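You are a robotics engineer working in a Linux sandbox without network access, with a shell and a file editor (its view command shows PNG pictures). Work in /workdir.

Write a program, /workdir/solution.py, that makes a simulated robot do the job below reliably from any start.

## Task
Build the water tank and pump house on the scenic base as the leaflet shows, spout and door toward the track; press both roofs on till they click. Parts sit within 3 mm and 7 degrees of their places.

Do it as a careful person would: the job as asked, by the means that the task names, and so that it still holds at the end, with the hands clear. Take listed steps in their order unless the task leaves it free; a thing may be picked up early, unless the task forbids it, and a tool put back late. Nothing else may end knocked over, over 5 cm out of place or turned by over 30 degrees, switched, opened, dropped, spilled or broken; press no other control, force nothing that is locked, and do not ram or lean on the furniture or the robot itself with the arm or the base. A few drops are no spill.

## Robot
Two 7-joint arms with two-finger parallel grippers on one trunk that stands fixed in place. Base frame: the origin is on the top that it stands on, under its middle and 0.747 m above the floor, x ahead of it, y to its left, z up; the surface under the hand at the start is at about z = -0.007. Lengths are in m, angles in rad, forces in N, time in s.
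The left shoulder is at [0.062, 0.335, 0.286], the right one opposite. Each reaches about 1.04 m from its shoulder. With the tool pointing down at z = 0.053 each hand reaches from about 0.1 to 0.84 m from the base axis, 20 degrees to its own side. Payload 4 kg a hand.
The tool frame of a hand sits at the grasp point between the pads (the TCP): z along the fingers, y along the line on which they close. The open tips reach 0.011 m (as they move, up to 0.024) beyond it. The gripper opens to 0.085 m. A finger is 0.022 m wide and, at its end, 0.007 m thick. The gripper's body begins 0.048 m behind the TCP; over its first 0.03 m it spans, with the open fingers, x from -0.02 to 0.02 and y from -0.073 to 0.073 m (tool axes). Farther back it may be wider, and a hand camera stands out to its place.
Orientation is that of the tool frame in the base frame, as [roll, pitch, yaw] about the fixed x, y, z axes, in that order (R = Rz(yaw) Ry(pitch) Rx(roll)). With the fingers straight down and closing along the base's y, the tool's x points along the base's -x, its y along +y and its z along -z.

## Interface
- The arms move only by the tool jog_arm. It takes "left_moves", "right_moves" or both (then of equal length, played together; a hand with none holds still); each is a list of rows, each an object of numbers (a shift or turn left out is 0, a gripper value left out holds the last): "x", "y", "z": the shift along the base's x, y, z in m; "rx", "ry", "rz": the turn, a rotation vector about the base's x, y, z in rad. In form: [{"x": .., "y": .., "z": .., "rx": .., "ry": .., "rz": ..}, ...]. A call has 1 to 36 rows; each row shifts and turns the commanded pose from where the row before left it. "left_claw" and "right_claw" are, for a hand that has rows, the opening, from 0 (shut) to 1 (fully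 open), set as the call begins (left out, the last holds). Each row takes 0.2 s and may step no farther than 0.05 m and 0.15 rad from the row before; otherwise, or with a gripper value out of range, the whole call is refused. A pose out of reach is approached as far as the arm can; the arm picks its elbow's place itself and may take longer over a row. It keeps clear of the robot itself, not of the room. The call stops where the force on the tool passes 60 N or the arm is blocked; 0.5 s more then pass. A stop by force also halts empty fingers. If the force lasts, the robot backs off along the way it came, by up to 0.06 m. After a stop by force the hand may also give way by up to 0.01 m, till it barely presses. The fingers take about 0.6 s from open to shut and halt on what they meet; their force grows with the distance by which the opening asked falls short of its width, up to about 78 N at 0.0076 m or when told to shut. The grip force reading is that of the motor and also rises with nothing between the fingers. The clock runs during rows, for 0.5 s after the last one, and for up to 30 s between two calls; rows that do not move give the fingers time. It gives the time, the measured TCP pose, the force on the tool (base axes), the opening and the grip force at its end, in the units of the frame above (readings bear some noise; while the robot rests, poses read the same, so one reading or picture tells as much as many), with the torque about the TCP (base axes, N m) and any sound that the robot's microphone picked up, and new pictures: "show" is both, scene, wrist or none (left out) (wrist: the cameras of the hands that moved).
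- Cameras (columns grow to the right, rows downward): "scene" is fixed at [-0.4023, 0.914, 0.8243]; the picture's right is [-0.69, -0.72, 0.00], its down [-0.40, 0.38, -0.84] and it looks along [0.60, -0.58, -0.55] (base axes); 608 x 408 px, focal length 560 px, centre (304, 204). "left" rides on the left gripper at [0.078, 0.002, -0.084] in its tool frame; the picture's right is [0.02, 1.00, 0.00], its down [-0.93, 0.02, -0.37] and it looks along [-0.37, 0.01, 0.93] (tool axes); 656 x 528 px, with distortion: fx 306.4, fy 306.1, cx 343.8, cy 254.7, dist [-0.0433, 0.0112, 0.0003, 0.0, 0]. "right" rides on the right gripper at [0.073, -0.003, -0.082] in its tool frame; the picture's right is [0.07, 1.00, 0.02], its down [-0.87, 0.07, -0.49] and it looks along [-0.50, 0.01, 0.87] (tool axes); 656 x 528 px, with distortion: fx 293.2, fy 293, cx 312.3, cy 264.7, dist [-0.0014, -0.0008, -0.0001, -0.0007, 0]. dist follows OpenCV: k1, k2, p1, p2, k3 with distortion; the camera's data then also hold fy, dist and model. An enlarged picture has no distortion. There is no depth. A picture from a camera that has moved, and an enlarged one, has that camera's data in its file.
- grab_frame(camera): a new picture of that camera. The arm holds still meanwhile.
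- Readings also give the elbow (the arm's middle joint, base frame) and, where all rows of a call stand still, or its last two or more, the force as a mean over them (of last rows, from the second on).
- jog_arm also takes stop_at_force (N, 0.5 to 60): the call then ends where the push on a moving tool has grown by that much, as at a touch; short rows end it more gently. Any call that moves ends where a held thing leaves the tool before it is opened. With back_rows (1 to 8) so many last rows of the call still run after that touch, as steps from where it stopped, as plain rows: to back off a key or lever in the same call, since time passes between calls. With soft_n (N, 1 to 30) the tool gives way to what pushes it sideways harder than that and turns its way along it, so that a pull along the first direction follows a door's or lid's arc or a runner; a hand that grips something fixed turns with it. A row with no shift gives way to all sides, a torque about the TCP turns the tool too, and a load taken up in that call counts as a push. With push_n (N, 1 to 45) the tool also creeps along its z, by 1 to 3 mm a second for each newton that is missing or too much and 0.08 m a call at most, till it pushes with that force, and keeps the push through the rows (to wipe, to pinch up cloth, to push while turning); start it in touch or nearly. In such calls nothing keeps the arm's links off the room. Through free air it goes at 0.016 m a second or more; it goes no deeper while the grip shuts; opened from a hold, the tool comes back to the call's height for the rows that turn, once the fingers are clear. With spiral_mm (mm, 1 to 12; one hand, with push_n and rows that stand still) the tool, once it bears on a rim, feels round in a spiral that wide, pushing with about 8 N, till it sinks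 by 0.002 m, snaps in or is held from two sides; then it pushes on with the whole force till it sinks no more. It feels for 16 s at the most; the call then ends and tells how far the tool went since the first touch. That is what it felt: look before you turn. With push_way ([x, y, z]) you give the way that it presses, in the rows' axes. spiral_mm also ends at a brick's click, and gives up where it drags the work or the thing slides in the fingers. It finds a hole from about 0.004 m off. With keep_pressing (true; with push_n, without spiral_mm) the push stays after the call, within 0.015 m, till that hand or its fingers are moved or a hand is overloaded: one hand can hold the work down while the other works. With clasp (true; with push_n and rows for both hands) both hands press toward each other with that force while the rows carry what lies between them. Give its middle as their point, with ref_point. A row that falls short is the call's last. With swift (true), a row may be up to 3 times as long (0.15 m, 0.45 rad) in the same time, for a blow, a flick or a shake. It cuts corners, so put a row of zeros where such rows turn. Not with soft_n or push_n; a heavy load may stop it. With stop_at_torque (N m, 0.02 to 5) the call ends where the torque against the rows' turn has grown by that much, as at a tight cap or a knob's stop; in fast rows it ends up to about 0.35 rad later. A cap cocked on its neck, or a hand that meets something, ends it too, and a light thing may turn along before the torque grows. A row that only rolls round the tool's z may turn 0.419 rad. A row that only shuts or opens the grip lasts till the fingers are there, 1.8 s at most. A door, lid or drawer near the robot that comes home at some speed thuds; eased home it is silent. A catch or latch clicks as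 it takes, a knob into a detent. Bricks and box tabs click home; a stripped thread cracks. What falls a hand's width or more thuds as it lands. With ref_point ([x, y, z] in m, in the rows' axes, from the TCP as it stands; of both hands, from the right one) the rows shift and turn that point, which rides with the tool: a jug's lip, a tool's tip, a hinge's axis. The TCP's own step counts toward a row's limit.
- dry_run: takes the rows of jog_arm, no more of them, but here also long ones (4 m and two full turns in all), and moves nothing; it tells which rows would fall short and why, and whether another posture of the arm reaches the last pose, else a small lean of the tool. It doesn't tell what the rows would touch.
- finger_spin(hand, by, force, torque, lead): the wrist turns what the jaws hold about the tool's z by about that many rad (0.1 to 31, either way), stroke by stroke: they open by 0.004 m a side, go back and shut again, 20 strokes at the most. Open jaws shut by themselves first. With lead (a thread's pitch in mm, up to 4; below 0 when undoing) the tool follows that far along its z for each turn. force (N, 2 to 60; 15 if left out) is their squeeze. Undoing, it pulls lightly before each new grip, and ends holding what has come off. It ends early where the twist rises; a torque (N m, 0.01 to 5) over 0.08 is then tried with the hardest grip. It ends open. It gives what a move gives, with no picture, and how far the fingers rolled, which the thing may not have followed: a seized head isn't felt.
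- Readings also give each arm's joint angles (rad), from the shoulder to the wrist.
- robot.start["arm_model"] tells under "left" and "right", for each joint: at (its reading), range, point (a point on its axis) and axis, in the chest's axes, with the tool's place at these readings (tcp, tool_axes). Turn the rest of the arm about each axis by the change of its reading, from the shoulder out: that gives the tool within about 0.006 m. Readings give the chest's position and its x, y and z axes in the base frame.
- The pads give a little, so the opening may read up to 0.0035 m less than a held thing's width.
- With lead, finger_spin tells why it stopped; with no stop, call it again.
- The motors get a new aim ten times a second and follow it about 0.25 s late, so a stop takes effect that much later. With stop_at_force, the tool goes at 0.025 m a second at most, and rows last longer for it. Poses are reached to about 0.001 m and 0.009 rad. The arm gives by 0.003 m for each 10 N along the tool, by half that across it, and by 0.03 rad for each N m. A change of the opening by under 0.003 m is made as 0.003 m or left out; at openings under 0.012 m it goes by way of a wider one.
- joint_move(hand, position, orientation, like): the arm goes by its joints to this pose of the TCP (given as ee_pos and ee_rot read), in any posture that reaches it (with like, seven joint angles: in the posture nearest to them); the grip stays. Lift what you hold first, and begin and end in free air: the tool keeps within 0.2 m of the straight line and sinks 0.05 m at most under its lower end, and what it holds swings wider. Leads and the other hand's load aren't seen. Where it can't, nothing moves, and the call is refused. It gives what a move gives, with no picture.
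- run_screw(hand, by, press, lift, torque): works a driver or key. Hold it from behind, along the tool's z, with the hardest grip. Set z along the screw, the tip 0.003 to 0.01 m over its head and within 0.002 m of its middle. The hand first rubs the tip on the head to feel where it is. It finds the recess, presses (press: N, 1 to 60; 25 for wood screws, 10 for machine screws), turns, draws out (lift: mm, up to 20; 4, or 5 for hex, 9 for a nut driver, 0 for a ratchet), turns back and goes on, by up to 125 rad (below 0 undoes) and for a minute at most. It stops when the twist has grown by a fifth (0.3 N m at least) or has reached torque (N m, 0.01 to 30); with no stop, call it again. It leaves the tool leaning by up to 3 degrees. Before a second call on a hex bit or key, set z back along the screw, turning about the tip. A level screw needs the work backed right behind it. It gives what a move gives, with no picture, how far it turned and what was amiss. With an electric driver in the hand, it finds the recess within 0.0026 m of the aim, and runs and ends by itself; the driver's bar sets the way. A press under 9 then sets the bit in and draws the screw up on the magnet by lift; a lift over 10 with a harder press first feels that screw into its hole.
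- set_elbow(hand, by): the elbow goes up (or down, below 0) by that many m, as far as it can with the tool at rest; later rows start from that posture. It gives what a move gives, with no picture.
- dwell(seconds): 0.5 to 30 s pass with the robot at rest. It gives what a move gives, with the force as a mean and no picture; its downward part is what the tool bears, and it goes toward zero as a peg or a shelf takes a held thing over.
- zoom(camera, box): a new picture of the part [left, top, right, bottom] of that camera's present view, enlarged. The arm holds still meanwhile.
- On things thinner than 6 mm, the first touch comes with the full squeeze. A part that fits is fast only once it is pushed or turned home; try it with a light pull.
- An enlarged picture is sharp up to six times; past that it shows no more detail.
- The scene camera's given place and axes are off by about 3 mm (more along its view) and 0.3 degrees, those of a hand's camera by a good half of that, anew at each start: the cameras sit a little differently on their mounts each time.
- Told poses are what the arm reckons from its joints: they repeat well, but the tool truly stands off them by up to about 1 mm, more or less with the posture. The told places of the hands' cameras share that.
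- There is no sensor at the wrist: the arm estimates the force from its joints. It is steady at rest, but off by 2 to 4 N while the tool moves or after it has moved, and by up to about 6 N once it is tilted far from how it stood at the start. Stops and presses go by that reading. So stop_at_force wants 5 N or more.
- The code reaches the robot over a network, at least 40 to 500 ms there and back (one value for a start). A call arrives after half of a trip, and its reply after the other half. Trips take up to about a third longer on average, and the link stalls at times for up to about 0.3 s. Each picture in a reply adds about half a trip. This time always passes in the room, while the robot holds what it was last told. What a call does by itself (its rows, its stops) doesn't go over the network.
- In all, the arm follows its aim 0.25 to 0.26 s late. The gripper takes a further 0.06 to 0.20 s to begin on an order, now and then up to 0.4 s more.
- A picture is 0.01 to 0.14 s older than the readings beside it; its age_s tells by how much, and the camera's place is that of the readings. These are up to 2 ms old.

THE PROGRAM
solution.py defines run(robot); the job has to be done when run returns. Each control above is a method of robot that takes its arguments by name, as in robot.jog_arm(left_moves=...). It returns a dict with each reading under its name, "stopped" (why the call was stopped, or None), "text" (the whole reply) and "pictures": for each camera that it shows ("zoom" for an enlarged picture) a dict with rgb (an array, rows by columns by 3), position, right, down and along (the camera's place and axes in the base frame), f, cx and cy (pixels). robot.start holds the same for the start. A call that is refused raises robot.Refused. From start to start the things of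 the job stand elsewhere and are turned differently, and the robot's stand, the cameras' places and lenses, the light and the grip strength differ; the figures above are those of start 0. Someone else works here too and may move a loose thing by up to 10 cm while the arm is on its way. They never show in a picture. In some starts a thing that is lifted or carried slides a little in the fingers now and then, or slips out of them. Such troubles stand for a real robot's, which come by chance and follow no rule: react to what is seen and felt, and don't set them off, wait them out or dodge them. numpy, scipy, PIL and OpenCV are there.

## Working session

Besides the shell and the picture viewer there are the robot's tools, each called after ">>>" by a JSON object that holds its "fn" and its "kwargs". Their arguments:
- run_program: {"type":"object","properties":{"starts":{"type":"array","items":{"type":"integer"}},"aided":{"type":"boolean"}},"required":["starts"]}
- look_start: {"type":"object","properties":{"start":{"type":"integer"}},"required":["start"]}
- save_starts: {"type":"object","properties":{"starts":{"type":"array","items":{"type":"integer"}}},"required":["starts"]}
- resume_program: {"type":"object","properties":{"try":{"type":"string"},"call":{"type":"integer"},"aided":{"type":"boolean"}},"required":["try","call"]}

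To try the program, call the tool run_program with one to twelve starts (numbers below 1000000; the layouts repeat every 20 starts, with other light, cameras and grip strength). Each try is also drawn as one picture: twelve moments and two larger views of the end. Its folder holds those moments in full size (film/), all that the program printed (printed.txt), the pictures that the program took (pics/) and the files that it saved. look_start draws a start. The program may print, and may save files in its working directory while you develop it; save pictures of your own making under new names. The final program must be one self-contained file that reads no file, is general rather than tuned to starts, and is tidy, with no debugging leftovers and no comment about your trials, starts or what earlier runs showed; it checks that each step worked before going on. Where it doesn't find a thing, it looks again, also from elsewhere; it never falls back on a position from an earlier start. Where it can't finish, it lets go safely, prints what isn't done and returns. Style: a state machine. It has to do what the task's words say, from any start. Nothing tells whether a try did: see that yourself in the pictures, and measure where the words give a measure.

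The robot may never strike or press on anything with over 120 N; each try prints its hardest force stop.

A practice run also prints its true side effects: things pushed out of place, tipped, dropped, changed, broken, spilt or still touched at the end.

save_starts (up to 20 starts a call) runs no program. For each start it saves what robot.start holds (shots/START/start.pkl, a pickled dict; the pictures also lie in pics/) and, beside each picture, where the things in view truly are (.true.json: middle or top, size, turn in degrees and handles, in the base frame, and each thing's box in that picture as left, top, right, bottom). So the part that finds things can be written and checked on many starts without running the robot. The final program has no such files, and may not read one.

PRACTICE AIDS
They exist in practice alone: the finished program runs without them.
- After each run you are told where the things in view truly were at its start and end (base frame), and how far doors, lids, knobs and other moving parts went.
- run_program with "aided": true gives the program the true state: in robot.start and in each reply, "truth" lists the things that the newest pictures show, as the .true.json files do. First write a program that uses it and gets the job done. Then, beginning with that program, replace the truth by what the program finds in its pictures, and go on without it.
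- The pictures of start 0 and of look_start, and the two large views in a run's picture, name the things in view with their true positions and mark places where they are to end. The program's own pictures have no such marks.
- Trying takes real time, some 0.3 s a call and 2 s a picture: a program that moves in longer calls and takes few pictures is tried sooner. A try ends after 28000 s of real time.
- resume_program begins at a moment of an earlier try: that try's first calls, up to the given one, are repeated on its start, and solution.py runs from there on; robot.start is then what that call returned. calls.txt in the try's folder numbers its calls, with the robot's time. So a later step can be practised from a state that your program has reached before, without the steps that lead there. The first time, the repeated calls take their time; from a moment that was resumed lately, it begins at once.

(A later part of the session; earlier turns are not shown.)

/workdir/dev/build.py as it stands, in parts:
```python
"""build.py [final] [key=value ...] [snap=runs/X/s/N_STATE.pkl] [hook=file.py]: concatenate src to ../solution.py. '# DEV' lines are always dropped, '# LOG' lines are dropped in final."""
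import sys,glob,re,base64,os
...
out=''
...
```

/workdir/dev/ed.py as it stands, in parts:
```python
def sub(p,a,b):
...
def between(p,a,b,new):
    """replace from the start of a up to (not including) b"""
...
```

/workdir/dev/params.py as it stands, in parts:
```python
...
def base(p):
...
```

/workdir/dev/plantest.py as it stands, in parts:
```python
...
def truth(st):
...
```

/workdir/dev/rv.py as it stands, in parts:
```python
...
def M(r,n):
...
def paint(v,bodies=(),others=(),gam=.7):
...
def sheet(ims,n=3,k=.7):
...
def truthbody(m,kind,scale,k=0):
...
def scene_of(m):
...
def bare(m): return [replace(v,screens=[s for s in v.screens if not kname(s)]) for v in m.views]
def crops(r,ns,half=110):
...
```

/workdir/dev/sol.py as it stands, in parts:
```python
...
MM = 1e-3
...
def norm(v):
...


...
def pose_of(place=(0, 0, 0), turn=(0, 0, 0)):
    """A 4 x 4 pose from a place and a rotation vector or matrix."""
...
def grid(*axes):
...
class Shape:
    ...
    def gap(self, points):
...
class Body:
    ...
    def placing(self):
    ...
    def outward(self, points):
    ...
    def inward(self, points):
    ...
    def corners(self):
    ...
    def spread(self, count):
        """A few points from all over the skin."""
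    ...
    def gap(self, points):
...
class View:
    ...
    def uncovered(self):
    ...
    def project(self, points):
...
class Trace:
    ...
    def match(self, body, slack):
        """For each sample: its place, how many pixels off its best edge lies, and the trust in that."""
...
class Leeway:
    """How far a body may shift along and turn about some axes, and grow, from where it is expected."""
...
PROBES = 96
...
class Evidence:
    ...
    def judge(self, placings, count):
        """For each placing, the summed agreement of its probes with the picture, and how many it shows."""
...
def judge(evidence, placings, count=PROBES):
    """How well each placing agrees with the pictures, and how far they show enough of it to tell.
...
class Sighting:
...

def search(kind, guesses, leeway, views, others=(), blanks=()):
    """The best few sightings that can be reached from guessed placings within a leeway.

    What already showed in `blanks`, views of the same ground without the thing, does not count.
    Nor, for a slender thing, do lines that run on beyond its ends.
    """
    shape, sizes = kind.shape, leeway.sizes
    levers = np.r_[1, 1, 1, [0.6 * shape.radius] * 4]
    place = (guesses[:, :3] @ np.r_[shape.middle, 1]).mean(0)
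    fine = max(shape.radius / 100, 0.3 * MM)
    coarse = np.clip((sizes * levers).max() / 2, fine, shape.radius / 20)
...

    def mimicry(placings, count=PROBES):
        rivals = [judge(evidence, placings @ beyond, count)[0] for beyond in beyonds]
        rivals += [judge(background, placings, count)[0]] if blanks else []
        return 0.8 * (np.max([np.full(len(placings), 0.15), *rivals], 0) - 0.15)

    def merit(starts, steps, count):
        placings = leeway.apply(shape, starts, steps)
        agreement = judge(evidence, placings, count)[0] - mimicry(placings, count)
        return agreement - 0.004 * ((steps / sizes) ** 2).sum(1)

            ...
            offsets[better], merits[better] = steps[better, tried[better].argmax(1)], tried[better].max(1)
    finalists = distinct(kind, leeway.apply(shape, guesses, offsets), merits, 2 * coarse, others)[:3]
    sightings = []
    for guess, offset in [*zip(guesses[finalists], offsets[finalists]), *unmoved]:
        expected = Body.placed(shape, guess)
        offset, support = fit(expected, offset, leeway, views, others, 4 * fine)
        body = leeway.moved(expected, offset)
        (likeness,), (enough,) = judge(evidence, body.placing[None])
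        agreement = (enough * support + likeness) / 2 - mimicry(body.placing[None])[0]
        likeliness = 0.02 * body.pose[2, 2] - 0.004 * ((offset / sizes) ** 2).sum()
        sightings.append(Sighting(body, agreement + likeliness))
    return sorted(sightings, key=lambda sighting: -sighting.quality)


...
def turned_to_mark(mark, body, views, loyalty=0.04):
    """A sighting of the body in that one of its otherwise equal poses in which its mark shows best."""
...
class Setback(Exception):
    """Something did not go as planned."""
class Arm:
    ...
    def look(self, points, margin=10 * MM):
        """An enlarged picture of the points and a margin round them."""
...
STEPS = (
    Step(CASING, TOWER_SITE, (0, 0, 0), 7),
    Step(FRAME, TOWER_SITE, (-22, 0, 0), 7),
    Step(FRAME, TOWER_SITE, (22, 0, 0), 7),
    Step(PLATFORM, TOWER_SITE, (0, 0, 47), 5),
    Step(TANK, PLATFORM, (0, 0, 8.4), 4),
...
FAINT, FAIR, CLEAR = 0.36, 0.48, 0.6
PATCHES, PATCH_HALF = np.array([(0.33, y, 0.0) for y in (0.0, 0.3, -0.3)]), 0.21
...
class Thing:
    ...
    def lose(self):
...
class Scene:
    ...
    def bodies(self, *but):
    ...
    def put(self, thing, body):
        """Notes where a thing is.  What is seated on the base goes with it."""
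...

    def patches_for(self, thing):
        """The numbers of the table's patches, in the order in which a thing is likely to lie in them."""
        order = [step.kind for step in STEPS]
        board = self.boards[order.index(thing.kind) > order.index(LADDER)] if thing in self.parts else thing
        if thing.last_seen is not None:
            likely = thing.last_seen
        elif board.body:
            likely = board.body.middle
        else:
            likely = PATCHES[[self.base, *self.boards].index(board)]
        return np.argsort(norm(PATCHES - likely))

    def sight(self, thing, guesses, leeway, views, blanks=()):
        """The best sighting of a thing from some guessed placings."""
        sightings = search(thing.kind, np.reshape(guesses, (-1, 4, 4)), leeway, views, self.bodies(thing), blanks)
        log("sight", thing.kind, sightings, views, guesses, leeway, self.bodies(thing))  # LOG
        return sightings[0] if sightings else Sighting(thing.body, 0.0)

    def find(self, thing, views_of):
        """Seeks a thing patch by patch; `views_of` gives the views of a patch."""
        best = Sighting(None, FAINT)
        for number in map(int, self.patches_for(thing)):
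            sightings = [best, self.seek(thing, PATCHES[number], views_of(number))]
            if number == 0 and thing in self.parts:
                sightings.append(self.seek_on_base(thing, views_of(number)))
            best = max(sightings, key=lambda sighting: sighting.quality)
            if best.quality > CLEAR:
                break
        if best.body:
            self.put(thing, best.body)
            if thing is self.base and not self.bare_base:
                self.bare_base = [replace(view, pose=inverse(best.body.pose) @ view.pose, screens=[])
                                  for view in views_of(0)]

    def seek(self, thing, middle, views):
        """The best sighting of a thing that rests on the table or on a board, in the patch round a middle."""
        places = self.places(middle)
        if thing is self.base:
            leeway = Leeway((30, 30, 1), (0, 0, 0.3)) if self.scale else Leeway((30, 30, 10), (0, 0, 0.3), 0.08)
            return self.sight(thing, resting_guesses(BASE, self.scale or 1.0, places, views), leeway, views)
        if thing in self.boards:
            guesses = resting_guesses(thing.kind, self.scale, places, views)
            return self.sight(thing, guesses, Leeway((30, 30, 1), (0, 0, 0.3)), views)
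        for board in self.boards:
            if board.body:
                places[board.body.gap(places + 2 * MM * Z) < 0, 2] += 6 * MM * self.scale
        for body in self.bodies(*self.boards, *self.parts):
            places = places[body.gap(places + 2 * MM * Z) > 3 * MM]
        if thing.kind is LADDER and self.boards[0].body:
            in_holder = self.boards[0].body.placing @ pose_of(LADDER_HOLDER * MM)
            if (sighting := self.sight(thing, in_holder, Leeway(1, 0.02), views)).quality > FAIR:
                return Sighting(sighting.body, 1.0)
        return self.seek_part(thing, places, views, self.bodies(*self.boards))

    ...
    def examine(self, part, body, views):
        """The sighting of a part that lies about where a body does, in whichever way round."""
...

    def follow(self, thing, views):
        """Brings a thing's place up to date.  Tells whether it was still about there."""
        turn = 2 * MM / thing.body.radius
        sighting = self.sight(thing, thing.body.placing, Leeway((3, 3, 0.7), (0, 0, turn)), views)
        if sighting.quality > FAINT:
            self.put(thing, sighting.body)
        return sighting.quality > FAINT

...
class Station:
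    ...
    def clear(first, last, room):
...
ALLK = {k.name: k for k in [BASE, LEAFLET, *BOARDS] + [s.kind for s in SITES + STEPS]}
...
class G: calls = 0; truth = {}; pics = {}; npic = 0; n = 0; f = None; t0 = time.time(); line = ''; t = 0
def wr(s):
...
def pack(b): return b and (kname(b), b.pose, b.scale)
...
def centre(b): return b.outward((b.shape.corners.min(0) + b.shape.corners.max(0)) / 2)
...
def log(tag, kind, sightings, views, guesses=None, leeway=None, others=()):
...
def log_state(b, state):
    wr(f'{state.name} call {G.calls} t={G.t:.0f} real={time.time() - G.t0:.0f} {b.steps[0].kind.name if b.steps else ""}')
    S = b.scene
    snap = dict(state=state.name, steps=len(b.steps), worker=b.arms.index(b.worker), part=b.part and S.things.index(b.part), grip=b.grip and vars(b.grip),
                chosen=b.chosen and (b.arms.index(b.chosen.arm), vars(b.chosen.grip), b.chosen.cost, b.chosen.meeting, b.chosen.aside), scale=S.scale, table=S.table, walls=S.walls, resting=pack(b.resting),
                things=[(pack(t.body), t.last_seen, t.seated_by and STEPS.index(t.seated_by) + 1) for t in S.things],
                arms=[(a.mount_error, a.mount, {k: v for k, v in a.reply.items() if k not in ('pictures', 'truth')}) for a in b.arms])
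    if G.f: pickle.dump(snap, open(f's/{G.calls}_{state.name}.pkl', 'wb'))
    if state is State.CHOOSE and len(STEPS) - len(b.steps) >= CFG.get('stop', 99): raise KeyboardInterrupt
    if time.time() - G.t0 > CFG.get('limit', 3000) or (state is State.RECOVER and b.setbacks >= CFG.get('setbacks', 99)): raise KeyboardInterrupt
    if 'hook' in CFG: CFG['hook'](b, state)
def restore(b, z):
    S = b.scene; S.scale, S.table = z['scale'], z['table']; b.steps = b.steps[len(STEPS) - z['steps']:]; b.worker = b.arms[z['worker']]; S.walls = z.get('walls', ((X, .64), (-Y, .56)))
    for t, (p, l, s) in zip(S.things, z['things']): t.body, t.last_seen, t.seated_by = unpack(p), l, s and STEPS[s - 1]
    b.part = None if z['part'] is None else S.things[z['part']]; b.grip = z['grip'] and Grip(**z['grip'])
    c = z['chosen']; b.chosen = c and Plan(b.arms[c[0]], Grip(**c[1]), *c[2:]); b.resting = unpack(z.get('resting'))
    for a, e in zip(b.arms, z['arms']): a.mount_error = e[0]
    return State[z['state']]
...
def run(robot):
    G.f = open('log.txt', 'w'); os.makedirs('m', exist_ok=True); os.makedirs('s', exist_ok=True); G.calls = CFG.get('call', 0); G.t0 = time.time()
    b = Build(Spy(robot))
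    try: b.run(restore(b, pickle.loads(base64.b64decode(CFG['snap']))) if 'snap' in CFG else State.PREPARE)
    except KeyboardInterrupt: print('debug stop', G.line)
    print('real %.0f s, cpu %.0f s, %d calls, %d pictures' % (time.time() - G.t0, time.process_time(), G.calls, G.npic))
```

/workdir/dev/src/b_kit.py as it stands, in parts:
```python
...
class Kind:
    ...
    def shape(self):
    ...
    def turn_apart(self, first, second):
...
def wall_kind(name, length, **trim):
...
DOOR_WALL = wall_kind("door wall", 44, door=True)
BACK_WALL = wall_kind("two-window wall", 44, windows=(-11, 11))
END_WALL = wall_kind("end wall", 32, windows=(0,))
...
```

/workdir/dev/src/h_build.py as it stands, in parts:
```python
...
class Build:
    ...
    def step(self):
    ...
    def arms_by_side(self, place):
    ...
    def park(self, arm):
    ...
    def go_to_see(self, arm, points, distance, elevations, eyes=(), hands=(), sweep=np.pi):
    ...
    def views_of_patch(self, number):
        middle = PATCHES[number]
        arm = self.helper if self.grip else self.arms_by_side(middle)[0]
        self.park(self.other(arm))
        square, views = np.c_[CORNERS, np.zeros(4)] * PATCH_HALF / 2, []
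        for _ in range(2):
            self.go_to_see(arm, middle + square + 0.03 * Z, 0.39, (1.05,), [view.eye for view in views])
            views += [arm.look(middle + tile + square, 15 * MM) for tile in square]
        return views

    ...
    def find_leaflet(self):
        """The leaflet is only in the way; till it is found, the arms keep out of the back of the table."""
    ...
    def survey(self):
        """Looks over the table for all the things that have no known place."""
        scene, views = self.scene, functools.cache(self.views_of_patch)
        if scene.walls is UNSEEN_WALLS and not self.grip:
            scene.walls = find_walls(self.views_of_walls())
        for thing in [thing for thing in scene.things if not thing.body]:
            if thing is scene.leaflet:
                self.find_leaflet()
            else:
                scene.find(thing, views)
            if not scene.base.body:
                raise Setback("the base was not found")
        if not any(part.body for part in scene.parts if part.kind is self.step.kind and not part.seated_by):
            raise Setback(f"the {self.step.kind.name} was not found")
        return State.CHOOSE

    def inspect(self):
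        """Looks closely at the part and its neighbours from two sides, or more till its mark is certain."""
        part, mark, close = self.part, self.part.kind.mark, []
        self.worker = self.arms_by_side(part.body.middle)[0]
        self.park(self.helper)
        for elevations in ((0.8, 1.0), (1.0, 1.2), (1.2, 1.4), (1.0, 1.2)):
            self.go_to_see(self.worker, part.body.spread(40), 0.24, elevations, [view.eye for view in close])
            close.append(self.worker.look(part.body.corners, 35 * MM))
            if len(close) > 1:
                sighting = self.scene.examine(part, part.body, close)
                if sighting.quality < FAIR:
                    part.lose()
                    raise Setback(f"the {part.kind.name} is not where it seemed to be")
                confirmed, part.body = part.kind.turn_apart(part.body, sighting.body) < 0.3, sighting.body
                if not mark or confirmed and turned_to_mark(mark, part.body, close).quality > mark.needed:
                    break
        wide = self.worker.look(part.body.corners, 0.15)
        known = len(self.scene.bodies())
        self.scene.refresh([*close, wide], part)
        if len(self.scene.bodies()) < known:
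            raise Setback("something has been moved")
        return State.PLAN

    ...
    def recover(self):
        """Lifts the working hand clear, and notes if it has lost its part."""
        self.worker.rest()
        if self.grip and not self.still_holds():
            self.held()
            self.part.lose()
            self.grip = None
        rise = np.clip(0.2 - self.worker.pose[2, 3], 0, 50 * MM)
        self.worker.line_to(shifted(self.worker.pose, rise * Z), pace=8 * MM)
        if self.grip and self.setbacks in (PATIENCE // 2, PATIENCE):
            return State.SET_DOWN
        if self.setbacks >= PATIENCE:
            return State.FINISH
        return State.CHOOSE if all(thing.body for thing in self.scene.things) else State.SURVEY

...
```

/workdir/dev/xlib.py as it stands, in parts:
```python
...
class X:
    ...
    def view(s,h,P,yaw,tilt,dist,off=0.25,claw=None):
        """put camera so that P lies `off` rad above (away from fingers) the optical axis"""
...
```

```bash
cd /workdir/dev; cat rv.py | head -70; sed -n 1,232p src/b_kit.py | grep -n -A70 "^def wall\|^DOOR_WALL" | head -90
```

```text
"""Helpers to revisit measurements of a run.  rv.py RUN m1 m2 ... draws them (mN:k for view k; pN for a raw picture)."""
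import sys,pickle,glob,time,functools
import sol; from sol import *
np.set_printoptions(precision=2,suppress=True,linewidth=200)
def rundir(r): return r if '/' in str(r) else sorted(glob.glob(f'/workdir/runs/*{r}*' if '_' not in str(r) else f'/workdir/runs/*{r}'))[-1]
@functools.cache
def pics(r): return sorted(glob.glob(rundir(r)+'/pics/*zoom.png'),key=lambda f:int(f.split('/')[-1].split('_')[0]))
def pic(r,n): return cv2.imread(pics(r)[n-1])[...,::-1].copy()
def M(r,n):
    d=pickle.load(open(f'{rundir(r)}/m/{n}.pkl','rb'))
    d['views']=[View(pic(r,v['pic']),v['pose'],v['focal'],v['centre'],[hand_at(p,w*MM,False) for p,w in v['screens']]+[unpack(s) for s in v.get('masks',[])]) for v in d['views']]
    d['found']=[Sighting(unpack(b),q) for b,q in d['found']];d['others']=[unpack(o) for o in d['others']];d['kind']=ALLK[d['kind']];d['leeway']=d['leeway'] and Leeway(**d['leeway'])
    return type('M',(),d)
def paint(v,bodies=(),others=(),gam=.7):
    im=(255*(v.rgb[...,::-1]/255.)**gam).astype('u1').copy()
    for b in bodies:
        i,rim=outline(b,v.eye); w=b.outward(b.shape.edge_point[i]); s=v.sees(w,(b,*others))
        for p in v.project(w[s]): cv2.circle(im,tuple(int(round(a*16)) for a in p),12,(255,0,255),-1,cv2.LINE_AA,4)
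    return im[::-1,::-1].copy()
def sheet(ims,n=3,k=.7):
    ims=[cv2.resize(i,(int(656*k),int(528*k)),interpolation=cv2.INTER_AREA) for i in ims];n=min(n,len(ims));ims+=[0*ims[0]]*(-len(ims)%n)
    cv2.imwrite('/tmp/o.png',np.vstack([np.hstack(ims[i:i+n]) for i in range(0,len(ims),n)]))
if __name__=='__main__':
    r=sys.argv[1];ims=[];k=.7;n=3
    for a in sys.argv[2:]:
        if a[0]=='k': k=float(a[1:])
        elif a[0]=='n': n=int(a[1:])
        elif a[0]=='r': r=a[1:]
        elif a[0]=='p': ims.append(paint(View(pic(r,int(a[1:])),None,0,0)))
        else:
            m=M(r,a[1:].split(':')[0]);vs=[m.views[int(j)] for j in a.split(':')[1:]] or m.views
            ims+=[paint(v,[s.body for s in m.found[:1]],m.others) for v in vs]
    sheet(ims,n,k)
def truthbody(m,kind,scale,k=0):
    t=m.truth[kind.name][k];P=spin(Z,np.radians(t['yaw']));P[:3,3]=t['centre']-P[:3,:3]@(kind.shape.corners.min(0)+kind.shape.corners.max(0))/2*scale
    return Body(kind.shape,P,scale)
def scene_of(m):
    S=Scene()
    for o in m.others:
        t=next(t for t in S.things if t.kind.shape is o.shape and not t.body); S.put(t,o)
    return S
def bare(m): return [replace(v,screens=[s for s in v.screens if not kname(s)]) for v in m.views]
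def crops(r,ns,half=110):
    ims=[]
    for n in ns:
        m=M(r,n);b=m.found[0].body;done=[]
        for v in sorted(m.views,key=lambda v:norm(v.project(b.middle)-(328,264))):
            if any(norm(v.eye-e)<.01 for e in done): continue
            done.append(v.eye);im=paint(replace(v,rgb=(v.rgb*(.45+.55*v.uncovered[...,None])).astype('u1')),[b])[::-1,::-1];p=v.project(b.middle)
            im=cv2.warpAffine(im.copy(),np.array([[1,0,half-p[0]],[0,1,half*.8-p[1]]]),(2*half,int(1.6*half)))[::-1,::-1].copy();cv2.putText(im,f'{n} {m.found[0].quality:.2f}',(2,12),0,.4,(255,255,0));ims.append(im)
    return ims
117:def wall_solids(length, windows=(), door=False):
118-    solids = [block(length, 3, (0, 35.6), "yellow", foot=0.5)]
119-    for x in windows:
120-        solids.append(block(11, 4.1, (14.9, 29.9), "white", at=(x, 0)))
121-        solids += [block(4, 4.35, z, "black", at=(x + side, 0))
122-                   for side in (-2.4, 2.4) for z in ((16, 22), (22.8, 28.8))]
123-    if door:
124-        solids += [box(19, 4.1, (6.6, 31.5), "post"), box(16.6, 4.35, (6.6, 30.3), "door")]
125-    return solids
126-
127-
128-def gabled_roof_solids():
129-    section = [(side * y, z) for y, z in ((22.6, 4.8), (22.6, 6.4), (0, 18.8)) for side in (-1, 1)]
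130-    slopes = [Solid([(x, y, z - down) for x in (-29, 29) for y, z in ((0, 20.5), (eave, 7.4))
131-                     for down in (0, 1.7)], "slate") for eave in (-24.5, 24.5)]
132-    return [block(44, 32, (0, 4.8), "plug", foot=1.2), *slopes,
133-            Solid([(x, y, z) for x in (-28.1, 28.1) for y, z in section], "yellow"),
134-            box(13, 13, (12, 20.7), "concrete"), *socket(16.9, 16.9, 2.05, (12, 25.7), 1.2, "concrete")]
135-
136-
137-def chimney_solids():
138-    return [block(12, 12, (0, 20.8), "brick", foot=0.8), box(13.1, 13.1, (20.8, 22.8), "concrete"),
139-            box(6.8, 6.8, (22, 22.95), "black")]
140-
141-
142-@dataclass
143-class Pinch:
144-    """A place where the pads can take a part: between two faces `width` apart along `axis`."""
145-    axis: np.ndarray
146-    width: float
147-    point: tuple
148-    cost: float = 0.0
149-
150-
151-@dataclass
152-class Mark:
153-    """A small feature by which alone a part's poses after some `turns` differ.
154-
155-    It is sought beside the part's `bulk`, if one is given, and should show with the quality `needed`.
156-    """
157-    shape: Shape
158-    turns: list
159-    bulk: Shape = None
160-    needed: float = -np.inf
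161-
162-
163-@dataclass(eq=False)
164-class Kind:
165-    """A sort of thing.  It looks the same after a turn about its z by a full circle over `turns`.
166-
167-    From afar it may look like a `sketch`.
168-    """
169-    name: str
170-    solids: list
171-    turns: int = 1
172-    pinches: list = ()
173-    step: float = 1.2 * MM
174-    mark: Mark = None
175-    sketch: Shape = None
176-
177-    @functools.cached_property
178-    def shape(self):
179-        return Shape(self.solids, self.step, 1.25 * self.step)
180-
181-    @property
182-    def slender(self):
183-        return self.shape.middle[2] > 0.95 * self.shape.radius
184-
185-    @property
186-    def symmetries(self):
187-        return [spin(Z, 2 * np.pi * k / self.turns) for k in range(self.turns)]
--
197:def wall_kind(name, length, **trim):
198-    pinches = (pinches_along(Y, 4.2, (31, 18, 9)) + pinches_along(X, length, (30, 18, 6), 2)
199-               + pinches_along(Z, 35.6, (17.8,), 2))
200-    return Kind(name, wall_solids(length, **trim), 2, pinches)
201-
202-
203-BASE = Kind("scenic base", base_solids(), step=2 * MM)
204-TOWER_SITE, HOUSE_SITE = Kind("tank footings", tower_site_solids()), Kind("house footings", house_site_solids())
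205-BOARDS = (Kind("tank parts board", tank_board_solids(), step=2 * MM),
206-          Kind("house parts board", house_board_solids(), step=2 * MM))
207-LEAFLET = Kind("leaflet", leaflet_solids(), step=8 * MM)
208-CASING = Kind("pipe casing", casing_solids(), 4, pinches_along(X, 18, (43, 26, 9)),
209-              mark=Mark(Shape([box(18.3, 18.3, (47.1, 47.4), "red")]), [pose_of(), pose_of(51.4 * MM * Z, np.pi * X)]))
210-FRAME = Kind("timber frame", frame_solids(), 2,
211-             pinches_along(Y, 52, (45, 26, 5)) + pinches_along(X, 5, (51,), 0.6)
212-             + [Pinch(X, 5, (0, 21, 48), 1), Pinch(X, 9, (0, 0, 4), 1), Pinch(Z, 52, (0, 0, 26), 1)])
213-PLATFORM = Kind("tank platform", platform_solids(), 2,
214-                pinches_along(X, 55, (8.5, 4)) + pinches_along(Y, 58, (8.5, 4)),
```

```bash
cd /workdir/dev; free -m | head -2; cat > /tmp/t.py <<'E'
from rv import *
r='014_start19'
m=M(r,26);s=m.found[0].body.scale
tb=truthbody(m,BACK_WALL,s)
ims=crops(r,[27])
done=[]
for v in sorted(m.views,key=lambda v:norm(v.project(tb.middle)-(328,264))):
    if any(norm(v.eye-e)<.01 for e in done): continue
    done.append(v.eye);p=v.project(tb.middle)
    for im in (paint(v),paint(replace(v,rgb=(v.rgb*(.45+.55*v.uncovered[...,None])).astype('u1')),[tb])):
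        ims.append(cv2.warpAffine(im[::-1,::-1].copy(),np.array([[1,0,110-p[0]],[0,1,88-p[1]]]),(220,176))[::-1,::-1].copy())
sheet(ims,3,.65)
print([x.quality for x in search(BACK_WALL,tb.placing[None],Leeway(2,.04),bare(m),m.others)])
print([x.quality for x in search(BACK_WALL,tb.placing[None],Leeway(2,.04),m.views,m.others)])
E
PYTHONPATH=. python /tmp/t.py; sed -n 214,232p src/b_kit.py
```

```text
               total        used        free      shared  buff/cache   available
Mem:            3983         381        3575          13         262        3602
                pinches_along(X, 55, (8.5, 4)) + pinches_along(Y, 58, (8.5, 4)),
                mark=Mark(Shape(plank_solids()), [pose_of(), spin(Z, np.pi / 2)]))
TANK = Kind("water tank", tank_solids(), 1,
            [pinch for angle in np.radians((0, 20, -20, 40, -40, 60, -60))
             for pinch in pinches_along(carry(spin(Z, angle), X), 52, (36, 24, 14), 0.2 * abs(angle))],
            mark=Mark(Shape(spout_solids()), [spin(Z, angle) for angle in span(0, 2 * np.pi, 0.01)],
                      Shape([lathe([(27, 4), (27, 48.5)])], 5 * MM, 5 * MM), 0.45))
ROUND_ROOF = Kind("round roof", round_roof_solids(), 16,
                  pinches_along(X, 13.8, (26.5,)) + pinches_along(X, 57, (7.3,), 2))
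LADDER = Kind("ladder", ladder_solids(), 2,
              pinches_along(Y, 13, (92, 50, 20)) + pinches_along(X, 2.6, (92, 50), 0.5),
              sketch=Shape(ladder_solids(blurred=True)))
DOOR_WALL = wall_kind("door wall", 44, door=True)
BACK_WALL = wall_kind("two-window wall", 44, windows=(-11, 11))
END_WALL = wall_kind("end wall", 32, windows=(0,))
GABLED_ROOF = Kind("gabled roof", gabled_roof_solids(), 2,
                   [Pinch(Y, 16.9, (0, 0, 24.5)), Pinch(X, 16.9, (0, 0, 25.5), 0.5),
                    Pinch(X, 58, (0, 0, 13), 2), Pinch(Y, 49, (0, 0, 6.5), 3)])
CHIMNEY = Kind("chimney", chimney_solids(), 4, pinches_along(X, 13, (18, 11, 5)), 0.8 * MM)Traceback (most recent call last):
  File "/tmp/t.py", line 1, in <module>
    from rv import *
  File "/workdir/dev/rv.py", line 3, in <module>
    import sol; from sol import *
    ^^^^^^^^^^
  File "/workdir/dev/sol.py", line 13, in <module>
    import cv2
ModuleNotFoundError: No module named 'cv2'
```

View /tmp/o.png

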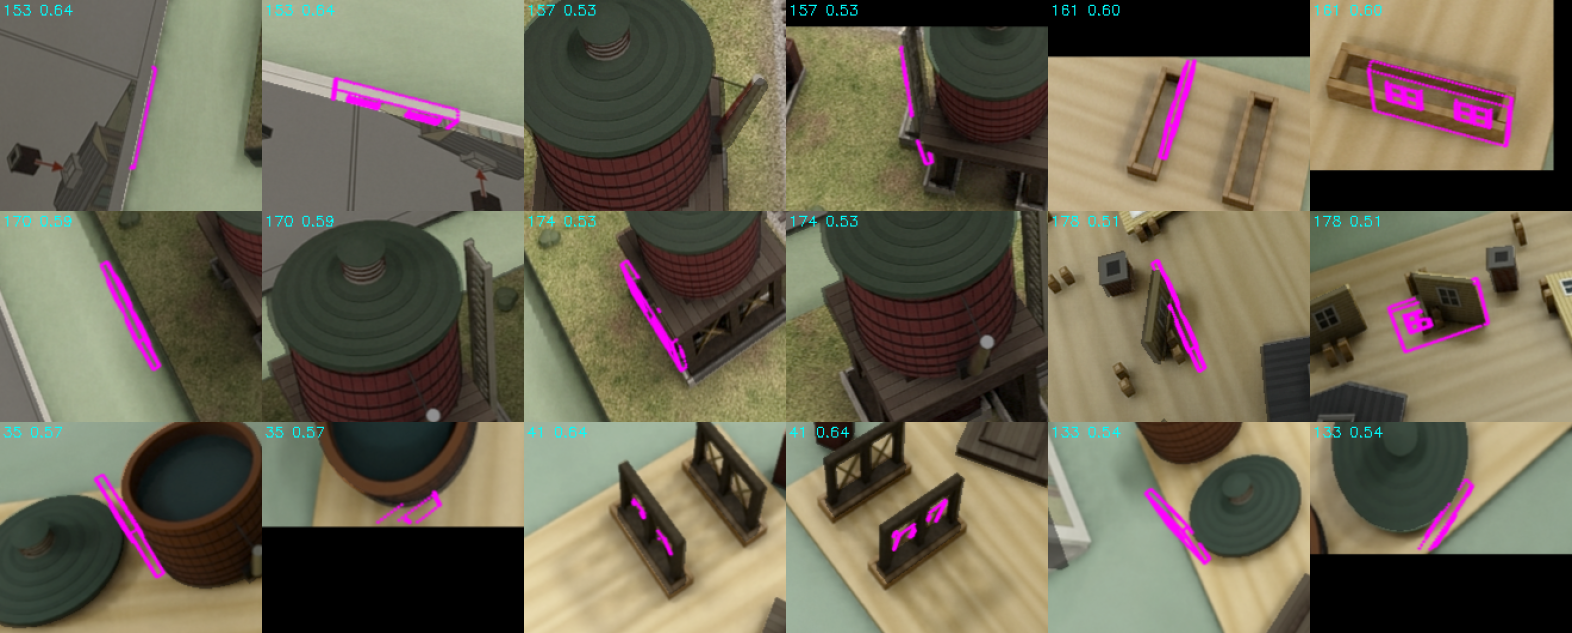

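```bash
cd /workdir/dev; cat > py <<'E'
#!/bin/sh
cd /workdir/dev; PYTHONPATH=/workdir/dev:$PYTHONPATH exec python "$@"
E
chmod +x py; ./py /tmp/t.py
```

```text
[np.float64(0.683941390838736), np.float64(0.6836409567587487), np.float64(0.6836219667418015)]
[np.float64(0.6850148593799879), np.float64(0.6842704658901757), np.float64(0.683941390838736)]
```

View /tmp/o.png

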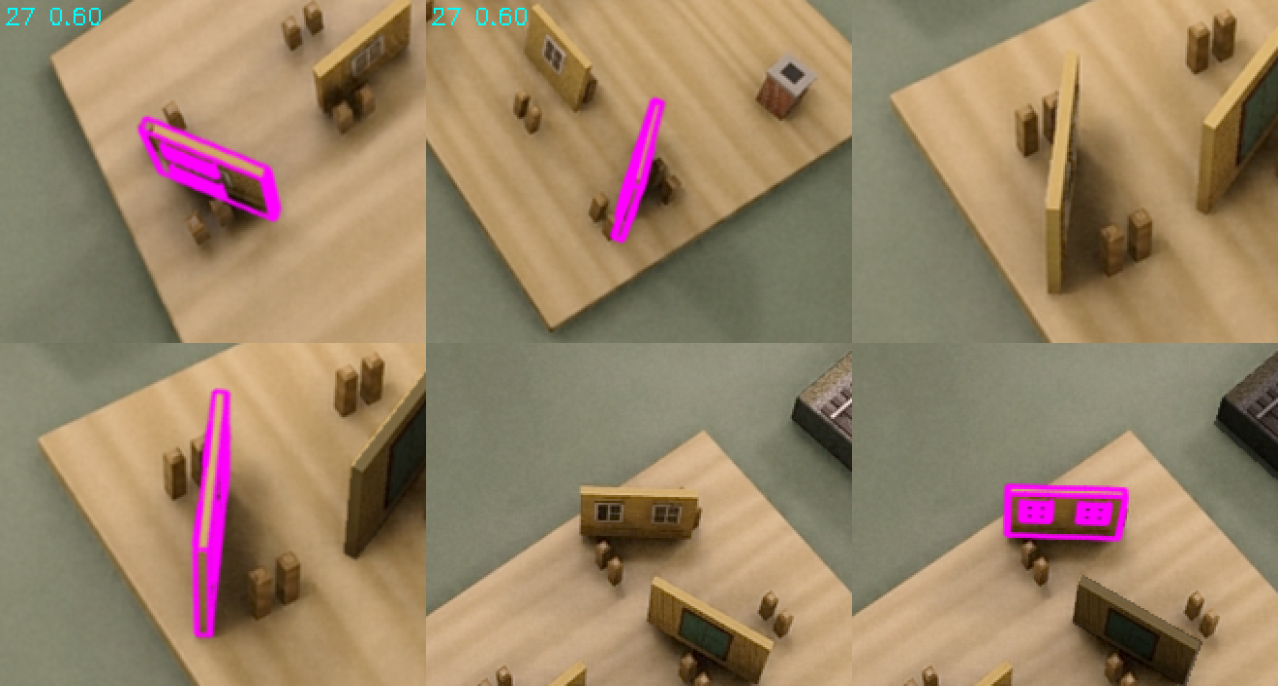

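```bash
cd /workdir/dev; sed -n '/^class Solid/,$p' src/a_geometry.py | grep -v '^$' | sed -n '1,32p;/^class Shape/,$p' | grep -E "^class |def |self\.[a-z_]+(, self\.[a-z_]+)* =" | cut -c1-150; sed -n '/^def tank_board_solids/,/^def leaflet/p' src/b_kit.py; sed -n 186,196p src/b_kit.py; cat bench2.py /tmp/bs.py
```

```text
class Solid:
    def __init__(self, corners, paint=None):
        self.paint = paint
        self.corners = points[hull.vertices]
        self.middle = self.corners.mean(0)
        self.radius = norm(self.corners - self.middle).max()
        self.planes = hull.equations[first] * [1, 1, 1, MM]
        self.triangles = points[hull.simplices]
        self.normals = hull.equations[:, :3]
        self.edges = [(*points[np.delete(hull.simplices[i], k)], self.normals[i], self.normals[j])
class Shape:
class Shape:
    def __init__(self, solids, edge_step=1.2 * MM, skin_step=1.5 * MM):
    def __init__(self, solids, edge_step=1.2 * MM, skin_step=1.5 * MM):
        self.solids = solids
        self.solids = solids
        self.planes = np.concatenate([s.planes for s in solids]).astype(np.float32)
        self.planes = np.concatenate([s.planes for s in solids]).astype(np.float32)
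        self.firsts = np.cumsum([0] + [len(s.planes) for s in solids[:-1]])
        self.firsts = np.cumsum([0] + [len(s.planes) for s in solids[:-1]])
        self.corners = np.concatenate([s.corners for s in solids])
        self.corners = np.concatenate([s.corners for s in solids])
        self.middle = Z * (self.corners.min(0) + self.corners.max(0)) / 2
        self.middle = Z * (self.corners.min(0) + self.corners.max(0)) / 2
        self.radius = norm(self.corners - self.middle).max()
        self.radius = norm(self.corners - self.middle).max()
    def _sample_edges(self, step):
    def _sample_edges(self, step):
        self.edge_point, self.edge_way = point[exposed], way[exposed]
        self.edge_left, self.edge_right = left[exposed], right[exposed]
        self.edge_length = np.array(lengths)[exposed]
        self.edge_sharp = (self.edge_left * self.edge_right).sum(1) < np.cos(0.6)
    def _sample_skin(self, step):
        self.skin_point, self.skin_normal = point[exposed], normals[index][exposed]
        self.skin_paint = paints[index][exposed]
        self.area = exposed.sum() * step ** 2
    def gaps(self, points):
    def gap(self, points):
    def hides(self, eye, points):
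class Body:
    def placed(cls, shape, placing):
    def placing(self):
    def at(self, pose):
    def outward(self, points):
    def inward(self, points):
    def middle(self):
    def corners(self):
    def radius(self):
    def cloud(self):
    def spread(self, count):
    def gap(self, points):
    def hides(self, eye, points):
def box(x, y, z, paint=None):
def block(x, y, z, paint, foot=0.0, head=0.0, at=(0, 0)):
def lathe(profile, paint=None, sides=32, pose=np.eye(4)):
def rod(start, end, radii, paint=None, sides=8):
def socket(x, y, wall, z, lead, paint, at=(0, 0)):
def tank_board_solids():
    holders = (((-86, -46), 14.8, 57.8), ((-38, -46), 14.8, 57.8), (LADDER_HOLDER[:2], 17.8, 18.8))
    return [box(236, 176, (0, 6), "wood")] + [
        wall for at, x, y in holders for wall in socket(x, y, 2.5, (6, 15), 1.2, "peg", at)]


def house_board_solids():
    racks = (((-48, -11), (19.5, 4)), ((-48, -62), (19.5, 4)), ((32, -36), (4, 13.5)), ((80, -36), (4, 13.5)))
    return [box(200, 176, (0, 6), "wood")] + [block(4, 4, (6, 22), "peg", head=1, at=middle + corner * apart)
                                              for middle, apart in racks for corner in CORNERS]


def leaflet_solids():
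    def symmetries(self):
        return [spin(Z, 2 * np.pi * k / self.turns) for k in range(self.turns)]

    def turn_apart(self, first, second):
        return min(norm(turn_between(first.pose @ turn, second.pose)) for turn in self.symmetries)


def pinches_along(axis, width, heights, cost=0.0):
    return [Pinch(axis, width, (0, 0, z), cost + 0.3 * k) for k, z in enumerate(heights)]


"""bench2.py k n: Scene.seek on saved surveys (share k of n); prints old/new quality and error"""
from rv import *
import re
K,N=int(sys.argv[1]),int(sys.argv[2]);jobs=[]
for r in sorted(glob.glob('/workdir/runs/'+(sys.argv[3] if len(sys.argv)>3 else '01[12]_*'))):
    seen=set()
    for l in open(r+'/log.txt'):
        x=re.match(r'  m(\d+) sight (.*) g30000 p(\d+)',l)
        if x and 'board' not in x[2] and 'base' not in x[2]:
            key=(x[2],x[3],len(pickle.load(open(f'{r}/m/{x[1]}.pkl','rb'))['others']))
            if key not in seen: seen.add(key);jobs.append((r,x[1]))
for r,n in jobs[K::N]:
    m=M(r,n);S=scene_of(m);k=m.kind;V=bare(m);mid=np.mean([v.on_level(np.array([328.,264]),0) for v in V],0);P=PATCHES[norm(PATCHES-mid).argmin()]
    th=next(t for t in S.parts if t.kind is k and not t.body)
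    T=[t for t in m.truth.get(k.name,[]) if all(norm(centre(o)-t['centre'])>.008 for o in m.others if o.shape is k.shape)]
    s=S.seek(th,P,V);there=any(abs(t['centre']-P)[:2].max()<.2 for t in T)
    e=min([norm(centre(s.body)-t['centre'])/MM for t in T if s.body],default=999)
    print(r[14:],n,k.name.replace(' ','_'),int(there),'%.2f %.1f'%(s.quality,e),flush=True)
import collections,numpy as np
R=[l.split() for f in('/tmp/b0.txt','/tmp/b1.txt') for l in open(f)];T=collections.defaultdict(list);F=collections.defaultdict(list)
for r,n,k,th,q,e in R:
    if float(e)<3.5: T[k].append(float(q))
    else:
        F[k].append(float(q))
        if th=='1': print('MISS',r,n,k,q,e)
for k in T: print(k,len(T[k]),sorted(T[k])[:4],'false',sorted(F[k])[-6:])
```

```bash
cd /workdir/dev; sed -n '/^def base_solids/,/^def /p' src/b_kit.py | head -12; grep -n "skew = 0.004" src/h_build.py; cat > /tmp/e.py <<'E'
from ed import *
sub('b','''END_WALL = wall_kind("end wall", 32, windows=(0,))
''','''END_WALL = wall_kind("end wall", 32, windows=(0,))
WALLS = (DOOR_WALL, BACK_WALL, END_WALL)
''')
sub('d','''def search(kind, guesses, leeway, views, others=(), blanks=()):
    """The best few sightings that can be reached from guessed placings within a leeway.
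''','''def search(kind, guesses, leeway, views, others=(), blanks=(), ground=lambda points: -1.0):
    """The best few sightings that can be reached from guessed placings, within a leeway and above the ground.
''')
sub('d','''    def mimicry(placings, count=PROBES):
        rivals = [judge(evidence, placings @ beyond, count)[0] for beyond in beyonds]
        rivals += [judge(background, placings, count)[0]] if blanks else []
        return 0.8 * (np.max([np.full(len(placings), 0.15), *rivals], 0) - 0.15)
''','''    extremes = shape.corners[np.unique((shape.corners @ grid(*[(-1, 0, 1)] * 3).T).argmax(0))]

    def doubt(placings, count=PROBES):
        rivals = [judge(evidence, placings @ beyond, count)[0] for beyond in beyonds]
        rivals += [judge(background, placings, count)[0]] if blanks else []
        points = extremes @ placings[:, :3, :3].transpose(0, 2, 1) + placings[:, None, :3, 3]
        sunk = np.maximum((ground(points) - points[..., 2]).max(1) - 2.5 * MM, 0)
        return 0.8 * (np.max([np.full(len(placings), 0.15), *rivals], 0) - 0.15) + 0.03 * sunk / MM
''')
sub('d','''sizes

    extremes''','''sizes
    extremes''')
sub('d','- mimicry(placings, count)','- doubt(placings, count)')
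sub('d','- mimicry(body.placing[None])[0]','- doubt(body.placing[None])[0]')
sub('f','''    def patches_for(self, thing):''','''    def ground(self, points):
        """The height of the table, board or base under each point."""
        heights = np.full(points.shape[:-1], self.table)
        for body in self.bodies(self.leaflet, *self.parts):
            slab = body.shape.solids[0].corners.max(0)
            heights[(abs(body.inward(points)[..., :2]) < slab[:2] - 2 * MM).all(-1)] = body.outward(slab)[2]
        return heights

    def patches_for(self, thing):''')
sub('f','''        sightings = search(thing.kind, np.reshape(guesses, (-1, 4, 4)), leeway, views, self.bodies(thing), blanks)
''','''        extras = (blanks, self.ground) if thing in self.parts else ()
        sightings = search(thing.kind, np.reshape(guesses, (-1, 4, 4)), leeway, views, self.bodies(thing), *extras)
''')
sub('f','''    def find(self, thing, views_of):
        """Seeks a thing patch by patch; `views_of` gives the views of a patch."""
        best = Sighting(None, FAINT)
''','''    def find(self, thing, views_of, least=FAINT):
        """Seeks a thing patch by patch; `views_of` gives the views of a patch."""
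        best = Sighting(None, least)
''')
sub('f','''            self.put(thing, best.body)
            if thing is self.base''','''            self.put(thing, best.body)
            self.identify(thing, views_of(int(norm(PATCHES - best.body.middle).argmin())))
            if thing is self.base''')
sub('f','''        for board in self.boards:
            if board.body:
                places[board.body.gap(places + 2 * MM * Z) < 0, 2] += 6 * MM * self.scale
        for body in self.bodies(*self.boards, *self.parts):
            places = places[body.gap(places + 2 * MM * Z) > 3 * MM]
''','''        for body in self.bodies(*self.boards, *self.parts):
            places = places[body.gap(places + 2 * MM * Z) > 3 * MM]
        places[:, 2] = self.ground(places)
''')
sub('f','''    def follow(self, thing, views):''','''    def identify(self, thing, views):
        """Tries a wall as each kind of wall, and renames it if need be.  Tells whether its name was right."""
        if thing.kind not in WALLS:
            return True
        loose, middle = [part for part in self.parts if part.kind in WALLS and not part.seated_by], 17.8 * MM * Z
        guesses = np.array([thing.body.placing @ pose_of(middle + shift * MM, turn * np.pi / 2 * Y) @ pose_of(-middle)
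                            for shift in grid((-6, 0, 6), [0], (-6, 0, 6)) for turn in range(4)])
        fits = [(sighting.quality + 0.02 * (kind is thing.kind), kind, sighting.body)
                for kind in WALLS if any(part.kind is kind for part in loose)
                for sighting in search(kind, guesses, Leeway(3, 0.06), views, self.bodies(thing), (), self.ground)]
        _, kind, body = max(fits, key=lambda entry: entry[0], default=(0, thing.kind, thing.body))
        wr(f"  identify {thing.kind.name} {[(k.name[0], round(float(q), 2)) for q, k, _ in fits]}")  # LOG
        if kind is thing.kind:
            return True
        namesakes = [part for part in loose if part.kind is kind]
        for part in [part for part in namesakes if not part.body] or namesakes:
            part.body = None
        part.kind, thing.kind, thing.body = thing.kind, kind, body
        return False

    def follow(self, thing, views):''')
sub('h','''        for _ in range(2):
            self.go_to_see(arm, middle + square''','''        for _ in range(3):
            self.go_to_see(arm, middle + square''')
between('h','''        for thing in [thing for thing in scene.things if not thing.body]:''','''        if not any(part.body for part in scene.parts''','''        if not scene.base.body:
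            scene.find(scene.base, views)
        if not scene.base.body:
            raise Setback("the base was not found")
        if not scene.leaflet.body:
            self.find_leaflet()
        for things, least in ((scene.boards, FAINT), (scene.parts, CLEAR), (scene.parts, FAINT)):
            for thing in things:
                if not thing.body:
                    scene.find(thing, views, least)
''')
between('h','''        """Looks closely at the part and its neighbours''','''        wide = self.worker.look''','''        """Looks closely at the part and its neighbours from two sides, or more till all is certain."""
        part, mark, close = self.part, self.part.kind.mark, []
        self.worker = self.arms_by_side(part.body.middle)[0]
        self.park(self.helper)
        for elevations in ((0.8, 1.0), (1.0, 1.2), (1.2, 1.4), (0.9, 1.1)):
            self.go_to_see(self.worker, part.body.spread(40), 0.24, elevations, [view.eye for view in close])
            close.append(self.worker.look(part.body.corners, 35 * MM))
            if len(close) > 1:
                sighting = self.scene.examine(part, part.body, close)
                certain = sighting.quality > CLEAR and part.kind.turn_apart(part.body, sighting.body) < 0.3
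                part.body = sighting.body
                if certain and (not mark or turned_to_mark(mark, part.body, close).quality > mark.needed):
                    break
        if sighting.quality < FAIR:
            part.lose()
            raise Setback(f"the {part.kind.name} is not where it seemed to be")
        if not self.scene.identify(part, close):
            raise Setback(f"what seemed to be the {self.step.kind.name} is the {part.kind.name}")
''')
sub('h','''            self.grip = None
        rise =''','''            self.grip = None
        if self.part and self.part.body and not (self.grip or self.part.seated_by) and self.setbacks % 3 == 0:
            self.part.lose()
        rise =''')
sub('h','''"""Lifts the working hand clear, and notes if it has lost its part."""''','''"""Lifts the working hand clear.  A part that is dropped, or that gives trouble on end, is sought anew."""''')
sub('z',"print('real %.0f s, cpu %.0f s, %d calls, %d pictures' % (time.time() - G.t0, time.process_time(), G.calls, G.npic))","import resource; print('real %.0f s, cpu %.0f s, %d pictures, %d MB' % (time.time() - G.t0, time.process_time(), G.npic, resource.getrusage(0).ru_maxrss / 1024))")
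sub('z',"things=[(pack(t.body), t.last_seen, t.seated_by and STEPS.index(t.seated_by) + 1) for t in S.things],","things=[(pack(t.body), t.last_seen, t.seated_by and STEPS.index(t.seated_by) + 1) for t in S.things], kinds=[t.kind.name for t in S.things],")
sub('z',"    b.part = None if z['part']","    for t, k in zip(S.things, z.get('kinds', [])): t.kind = ALLK[k]\n    b.part = None if z['part']")
E
./py /tmp/e.py; cat ed.py; sed -n '/    def survey/,/    def plan/p' src/h_build.py | tail -32 | head -14; python build.py limit=6000
```

```text
def base_solids():
    sites = [Solid(solid.corners / MM + (*place, 0), solid.paint)
             for place, solids in ((TOWER, tower_site_solids()), (HOUSE, house_site_solids())) for solid in solids]
    return [box(280, 160, (-20, -0.3)), box(280, (-33, 80), (-0.3, 0), "grass"),
            box(280, (-77, -33), (-0.3, 0.1), "ballast"), box(280, (-80, -77), (-0.3, 0), "grass"), *sites]


def tank_board_solids():
173:        skew = 0.004 if self.grip.width < 6 * MM else 0.025
def sub(p,a,b):
    import glob
    p=glob.glob(f'/workdir/dev/src/{p}_*.py')[0] if len(p)==1 else p
    t=open(p).read(); assert t.count(a)==1,(p,t.count(a),a); open(p,'w').write(t.replace(a,b))
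def between(p,a,b,new):
    """replace from the start of a up to (not including) b"""
    import glob
    p=glob.glob(f'/workdir/dev/src/{p}_*.py')[0] if len(p)==1 else p
    t=open(p).read(); assert t.count(a)==1,(p,t.count(a),a); i=t.index(a); j=t.index(b,i+len(a)) if b else len(t); open(p,'w').write(t[:i]+new+t[j:])
                    scene.find(thing, views, least)
        if not any(part.body for part in scene.parts if part.kind is self.step.kind and not part.seated_by):
            raise Setback(f"the {self.step.kind.name} was not found")
        return State.CHOOSE

    def inspect(self):
        """Looks closely at the part and its neighbours from two sides, or more till all is certain."""
        part, mark, close = self.part, self.part.kind.mark, []
        self.worker = self.arms_by_side(part.body.middle)[0]
        self.park(self.helper)
        for elevations in ((0.8, 1.0), (1.0, 1.2), (1.2, 1.4), (0.9, 1.1)):
            self.go_to_see(self.worker, part.body.spread(40), 0.24, elevations, [view.eye for view in close])
            close.append(self.worker.look(part.body.corners, 35 * MM))
            if len(close) > 1:
2198 lines
```

```bash
cd /workdir/dev; grep -c "def identify" sol.py; cat > /tmp/t.py <<'E'
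from rv import *
import re
K=int(sys.argv[1]);jobs=[]
for r in sorted(glob.glob('/workdir/runs/01[124]_*')):
    for l in open(r+'/log.txt'):
        x=re.match(r'  m(\d+) sight (.*wall) g36 p\d+\+(\d+) q=(\S+)',l)
        if x and float(x[4])>.45: jobs.append((r,x[1]))
for r,n in jobs[K::2]:
    m=M(r,n);S=scene_of(m);b=m.found[0].body
    th=next(t for t in S.parts if t.kind is m.kind and not t.body);th.body=b
    d,true=min([(norm(centre(b)-t['centre'])/MM,k.name) for k in WALLS for t in m.truth.get(k.name,[])])
    out=[];sol.wr=out.append;S.identify(th,bare(m))
    f=eval(out[-1][out[-1].index('['):]);q={k:max(v for a,v in f if a==k) for k,_ in f}
    print(r[14:],n,len(m.views),m.kind.name[0],true[0],th.kind.name[0],'%.0f'%d,'%.2f'%(q.get(true[0],0)-max(v for k,v in q.items() if k!=true[0])),q,flush=True)
E
(./py /tmp/t.py 0 > /tmp/i0.txt 2>&1 & ./py /tmp/t.py 1 > /tmp/i1.txt 2>&1; wait); cat /tmp/i?.txt | wc -l; cat /tmp/i?.txt | sort -k8 -g | head -24
```

```text
1
91
014_start19 42 8 e t d 5 -0.05 {'d': 0.64, 't': 0.59, 'e': 0.58}
014_start19 231 8 e t d 20 -0.04 {'d': 0.53, 't': 0.49, 'e': 0.46}
014_start19 264 8 e d e 406 -0.02 {'d': 0.49, 't': 0.5, 'e': 0.51}
014_start19 240 8 e d e 405 -0.01 {'d': 0.48, 't': 0.49, 'e': 0.49}
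014_start19 204 8 t e e 491 0.02 {'d': 0.44, 't': 0.44, 'e': 0.46}
014_start19 202 8 t e e 481 0.03 {'d': 0.42, 't': 0.48, 'e': 0.51}
014_start19 27 8 t e e 4 0.03 {'d': 0.61, 't': 0.52, 'e': 0.64}
014_start19 29 8 t e e 4 0.06 {'d': 0.56, 't': 0.6, 'e': 0.66}
014_start19 44 8 e t t 5 0.06 {'d': 0.61, 't': 0.68, 'e': 0.62}
014_start19 217 2 e t t 6 0.09 {'d': 0.56, 't': 0.74, 'e': 0.65}
014_start19 254 8 e e e 6 0.09 {'d': 0.41, 't': 0.44, 'e': 0.53}
014_start0 174 8 t t t 2 0.10 {'d': 0.61, 't': 0.72, 'e': 0.62}
014_start13 39 8 t t t 1 0.10 {'d': 0.68, 't': 0.78, 'e': 0.68}
014_start19 252 2 e e e 3 0.10 {'d': 0.32, 't': 0.36, 'e': 0.46}
014_start19 233 8 e t t 10 0.11 {'d': 0.54, 't': 0.74, 'e': 0.63}
014_start19 256 8 e t t 11 0.11 {'d': 0.5, 't': 0.67, 'e': 0.56}
014_start11 27 8 t t t 1 0.13 {'d': 0.56, 't': 0.76, 'e': 0.63}
014_start13 213 2 t t t 1 0.13 {'d': 0.63, 't': 0.77, 'e': 0.64}
014_start6 43 8 t t t 2 0.13 {'d': 0.55, 't': 0.7, 'e': 0.57}
014_start18 27 8 t t t 2 0.14 {'d': 0.63, 't': 0.77, 'e': 0.62}
014_start19 247 2 e t t 11 0.14 {'d': 0.45, 't': 0.74, 'e': 0.6}
014_start16 27 8 t t t 1 0.15 {'d': 0.66, 't': 0.84, 'e': 0.69}
014_start0 167 2 t t t 2 0.16 {'d': 0.63, 't': 0.79, 'e': 0.61}
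014_start11 144 2 t t t 1 0.16 {'d': 0.58, 't': 0.8, 'e': 0.64}
```

```bash
cd /workdir/dev; sed -i 's/float(e)<3.5/float(e)<6.5/' /tmp/bs.py; cp /tmp/bs.py bs.py; (./py bench2.py 0 2 '01[24]_*' > /tmp/b0.txt 2>&1 & ./py bench2.py 1 2 '01[24]_*' > /tmp/b1.txt 2>&1; wait); python bs.py
```

```text
Still running in the background as job /tmp/bash_jobs.1000/857b765baaea (pid 6099).
```

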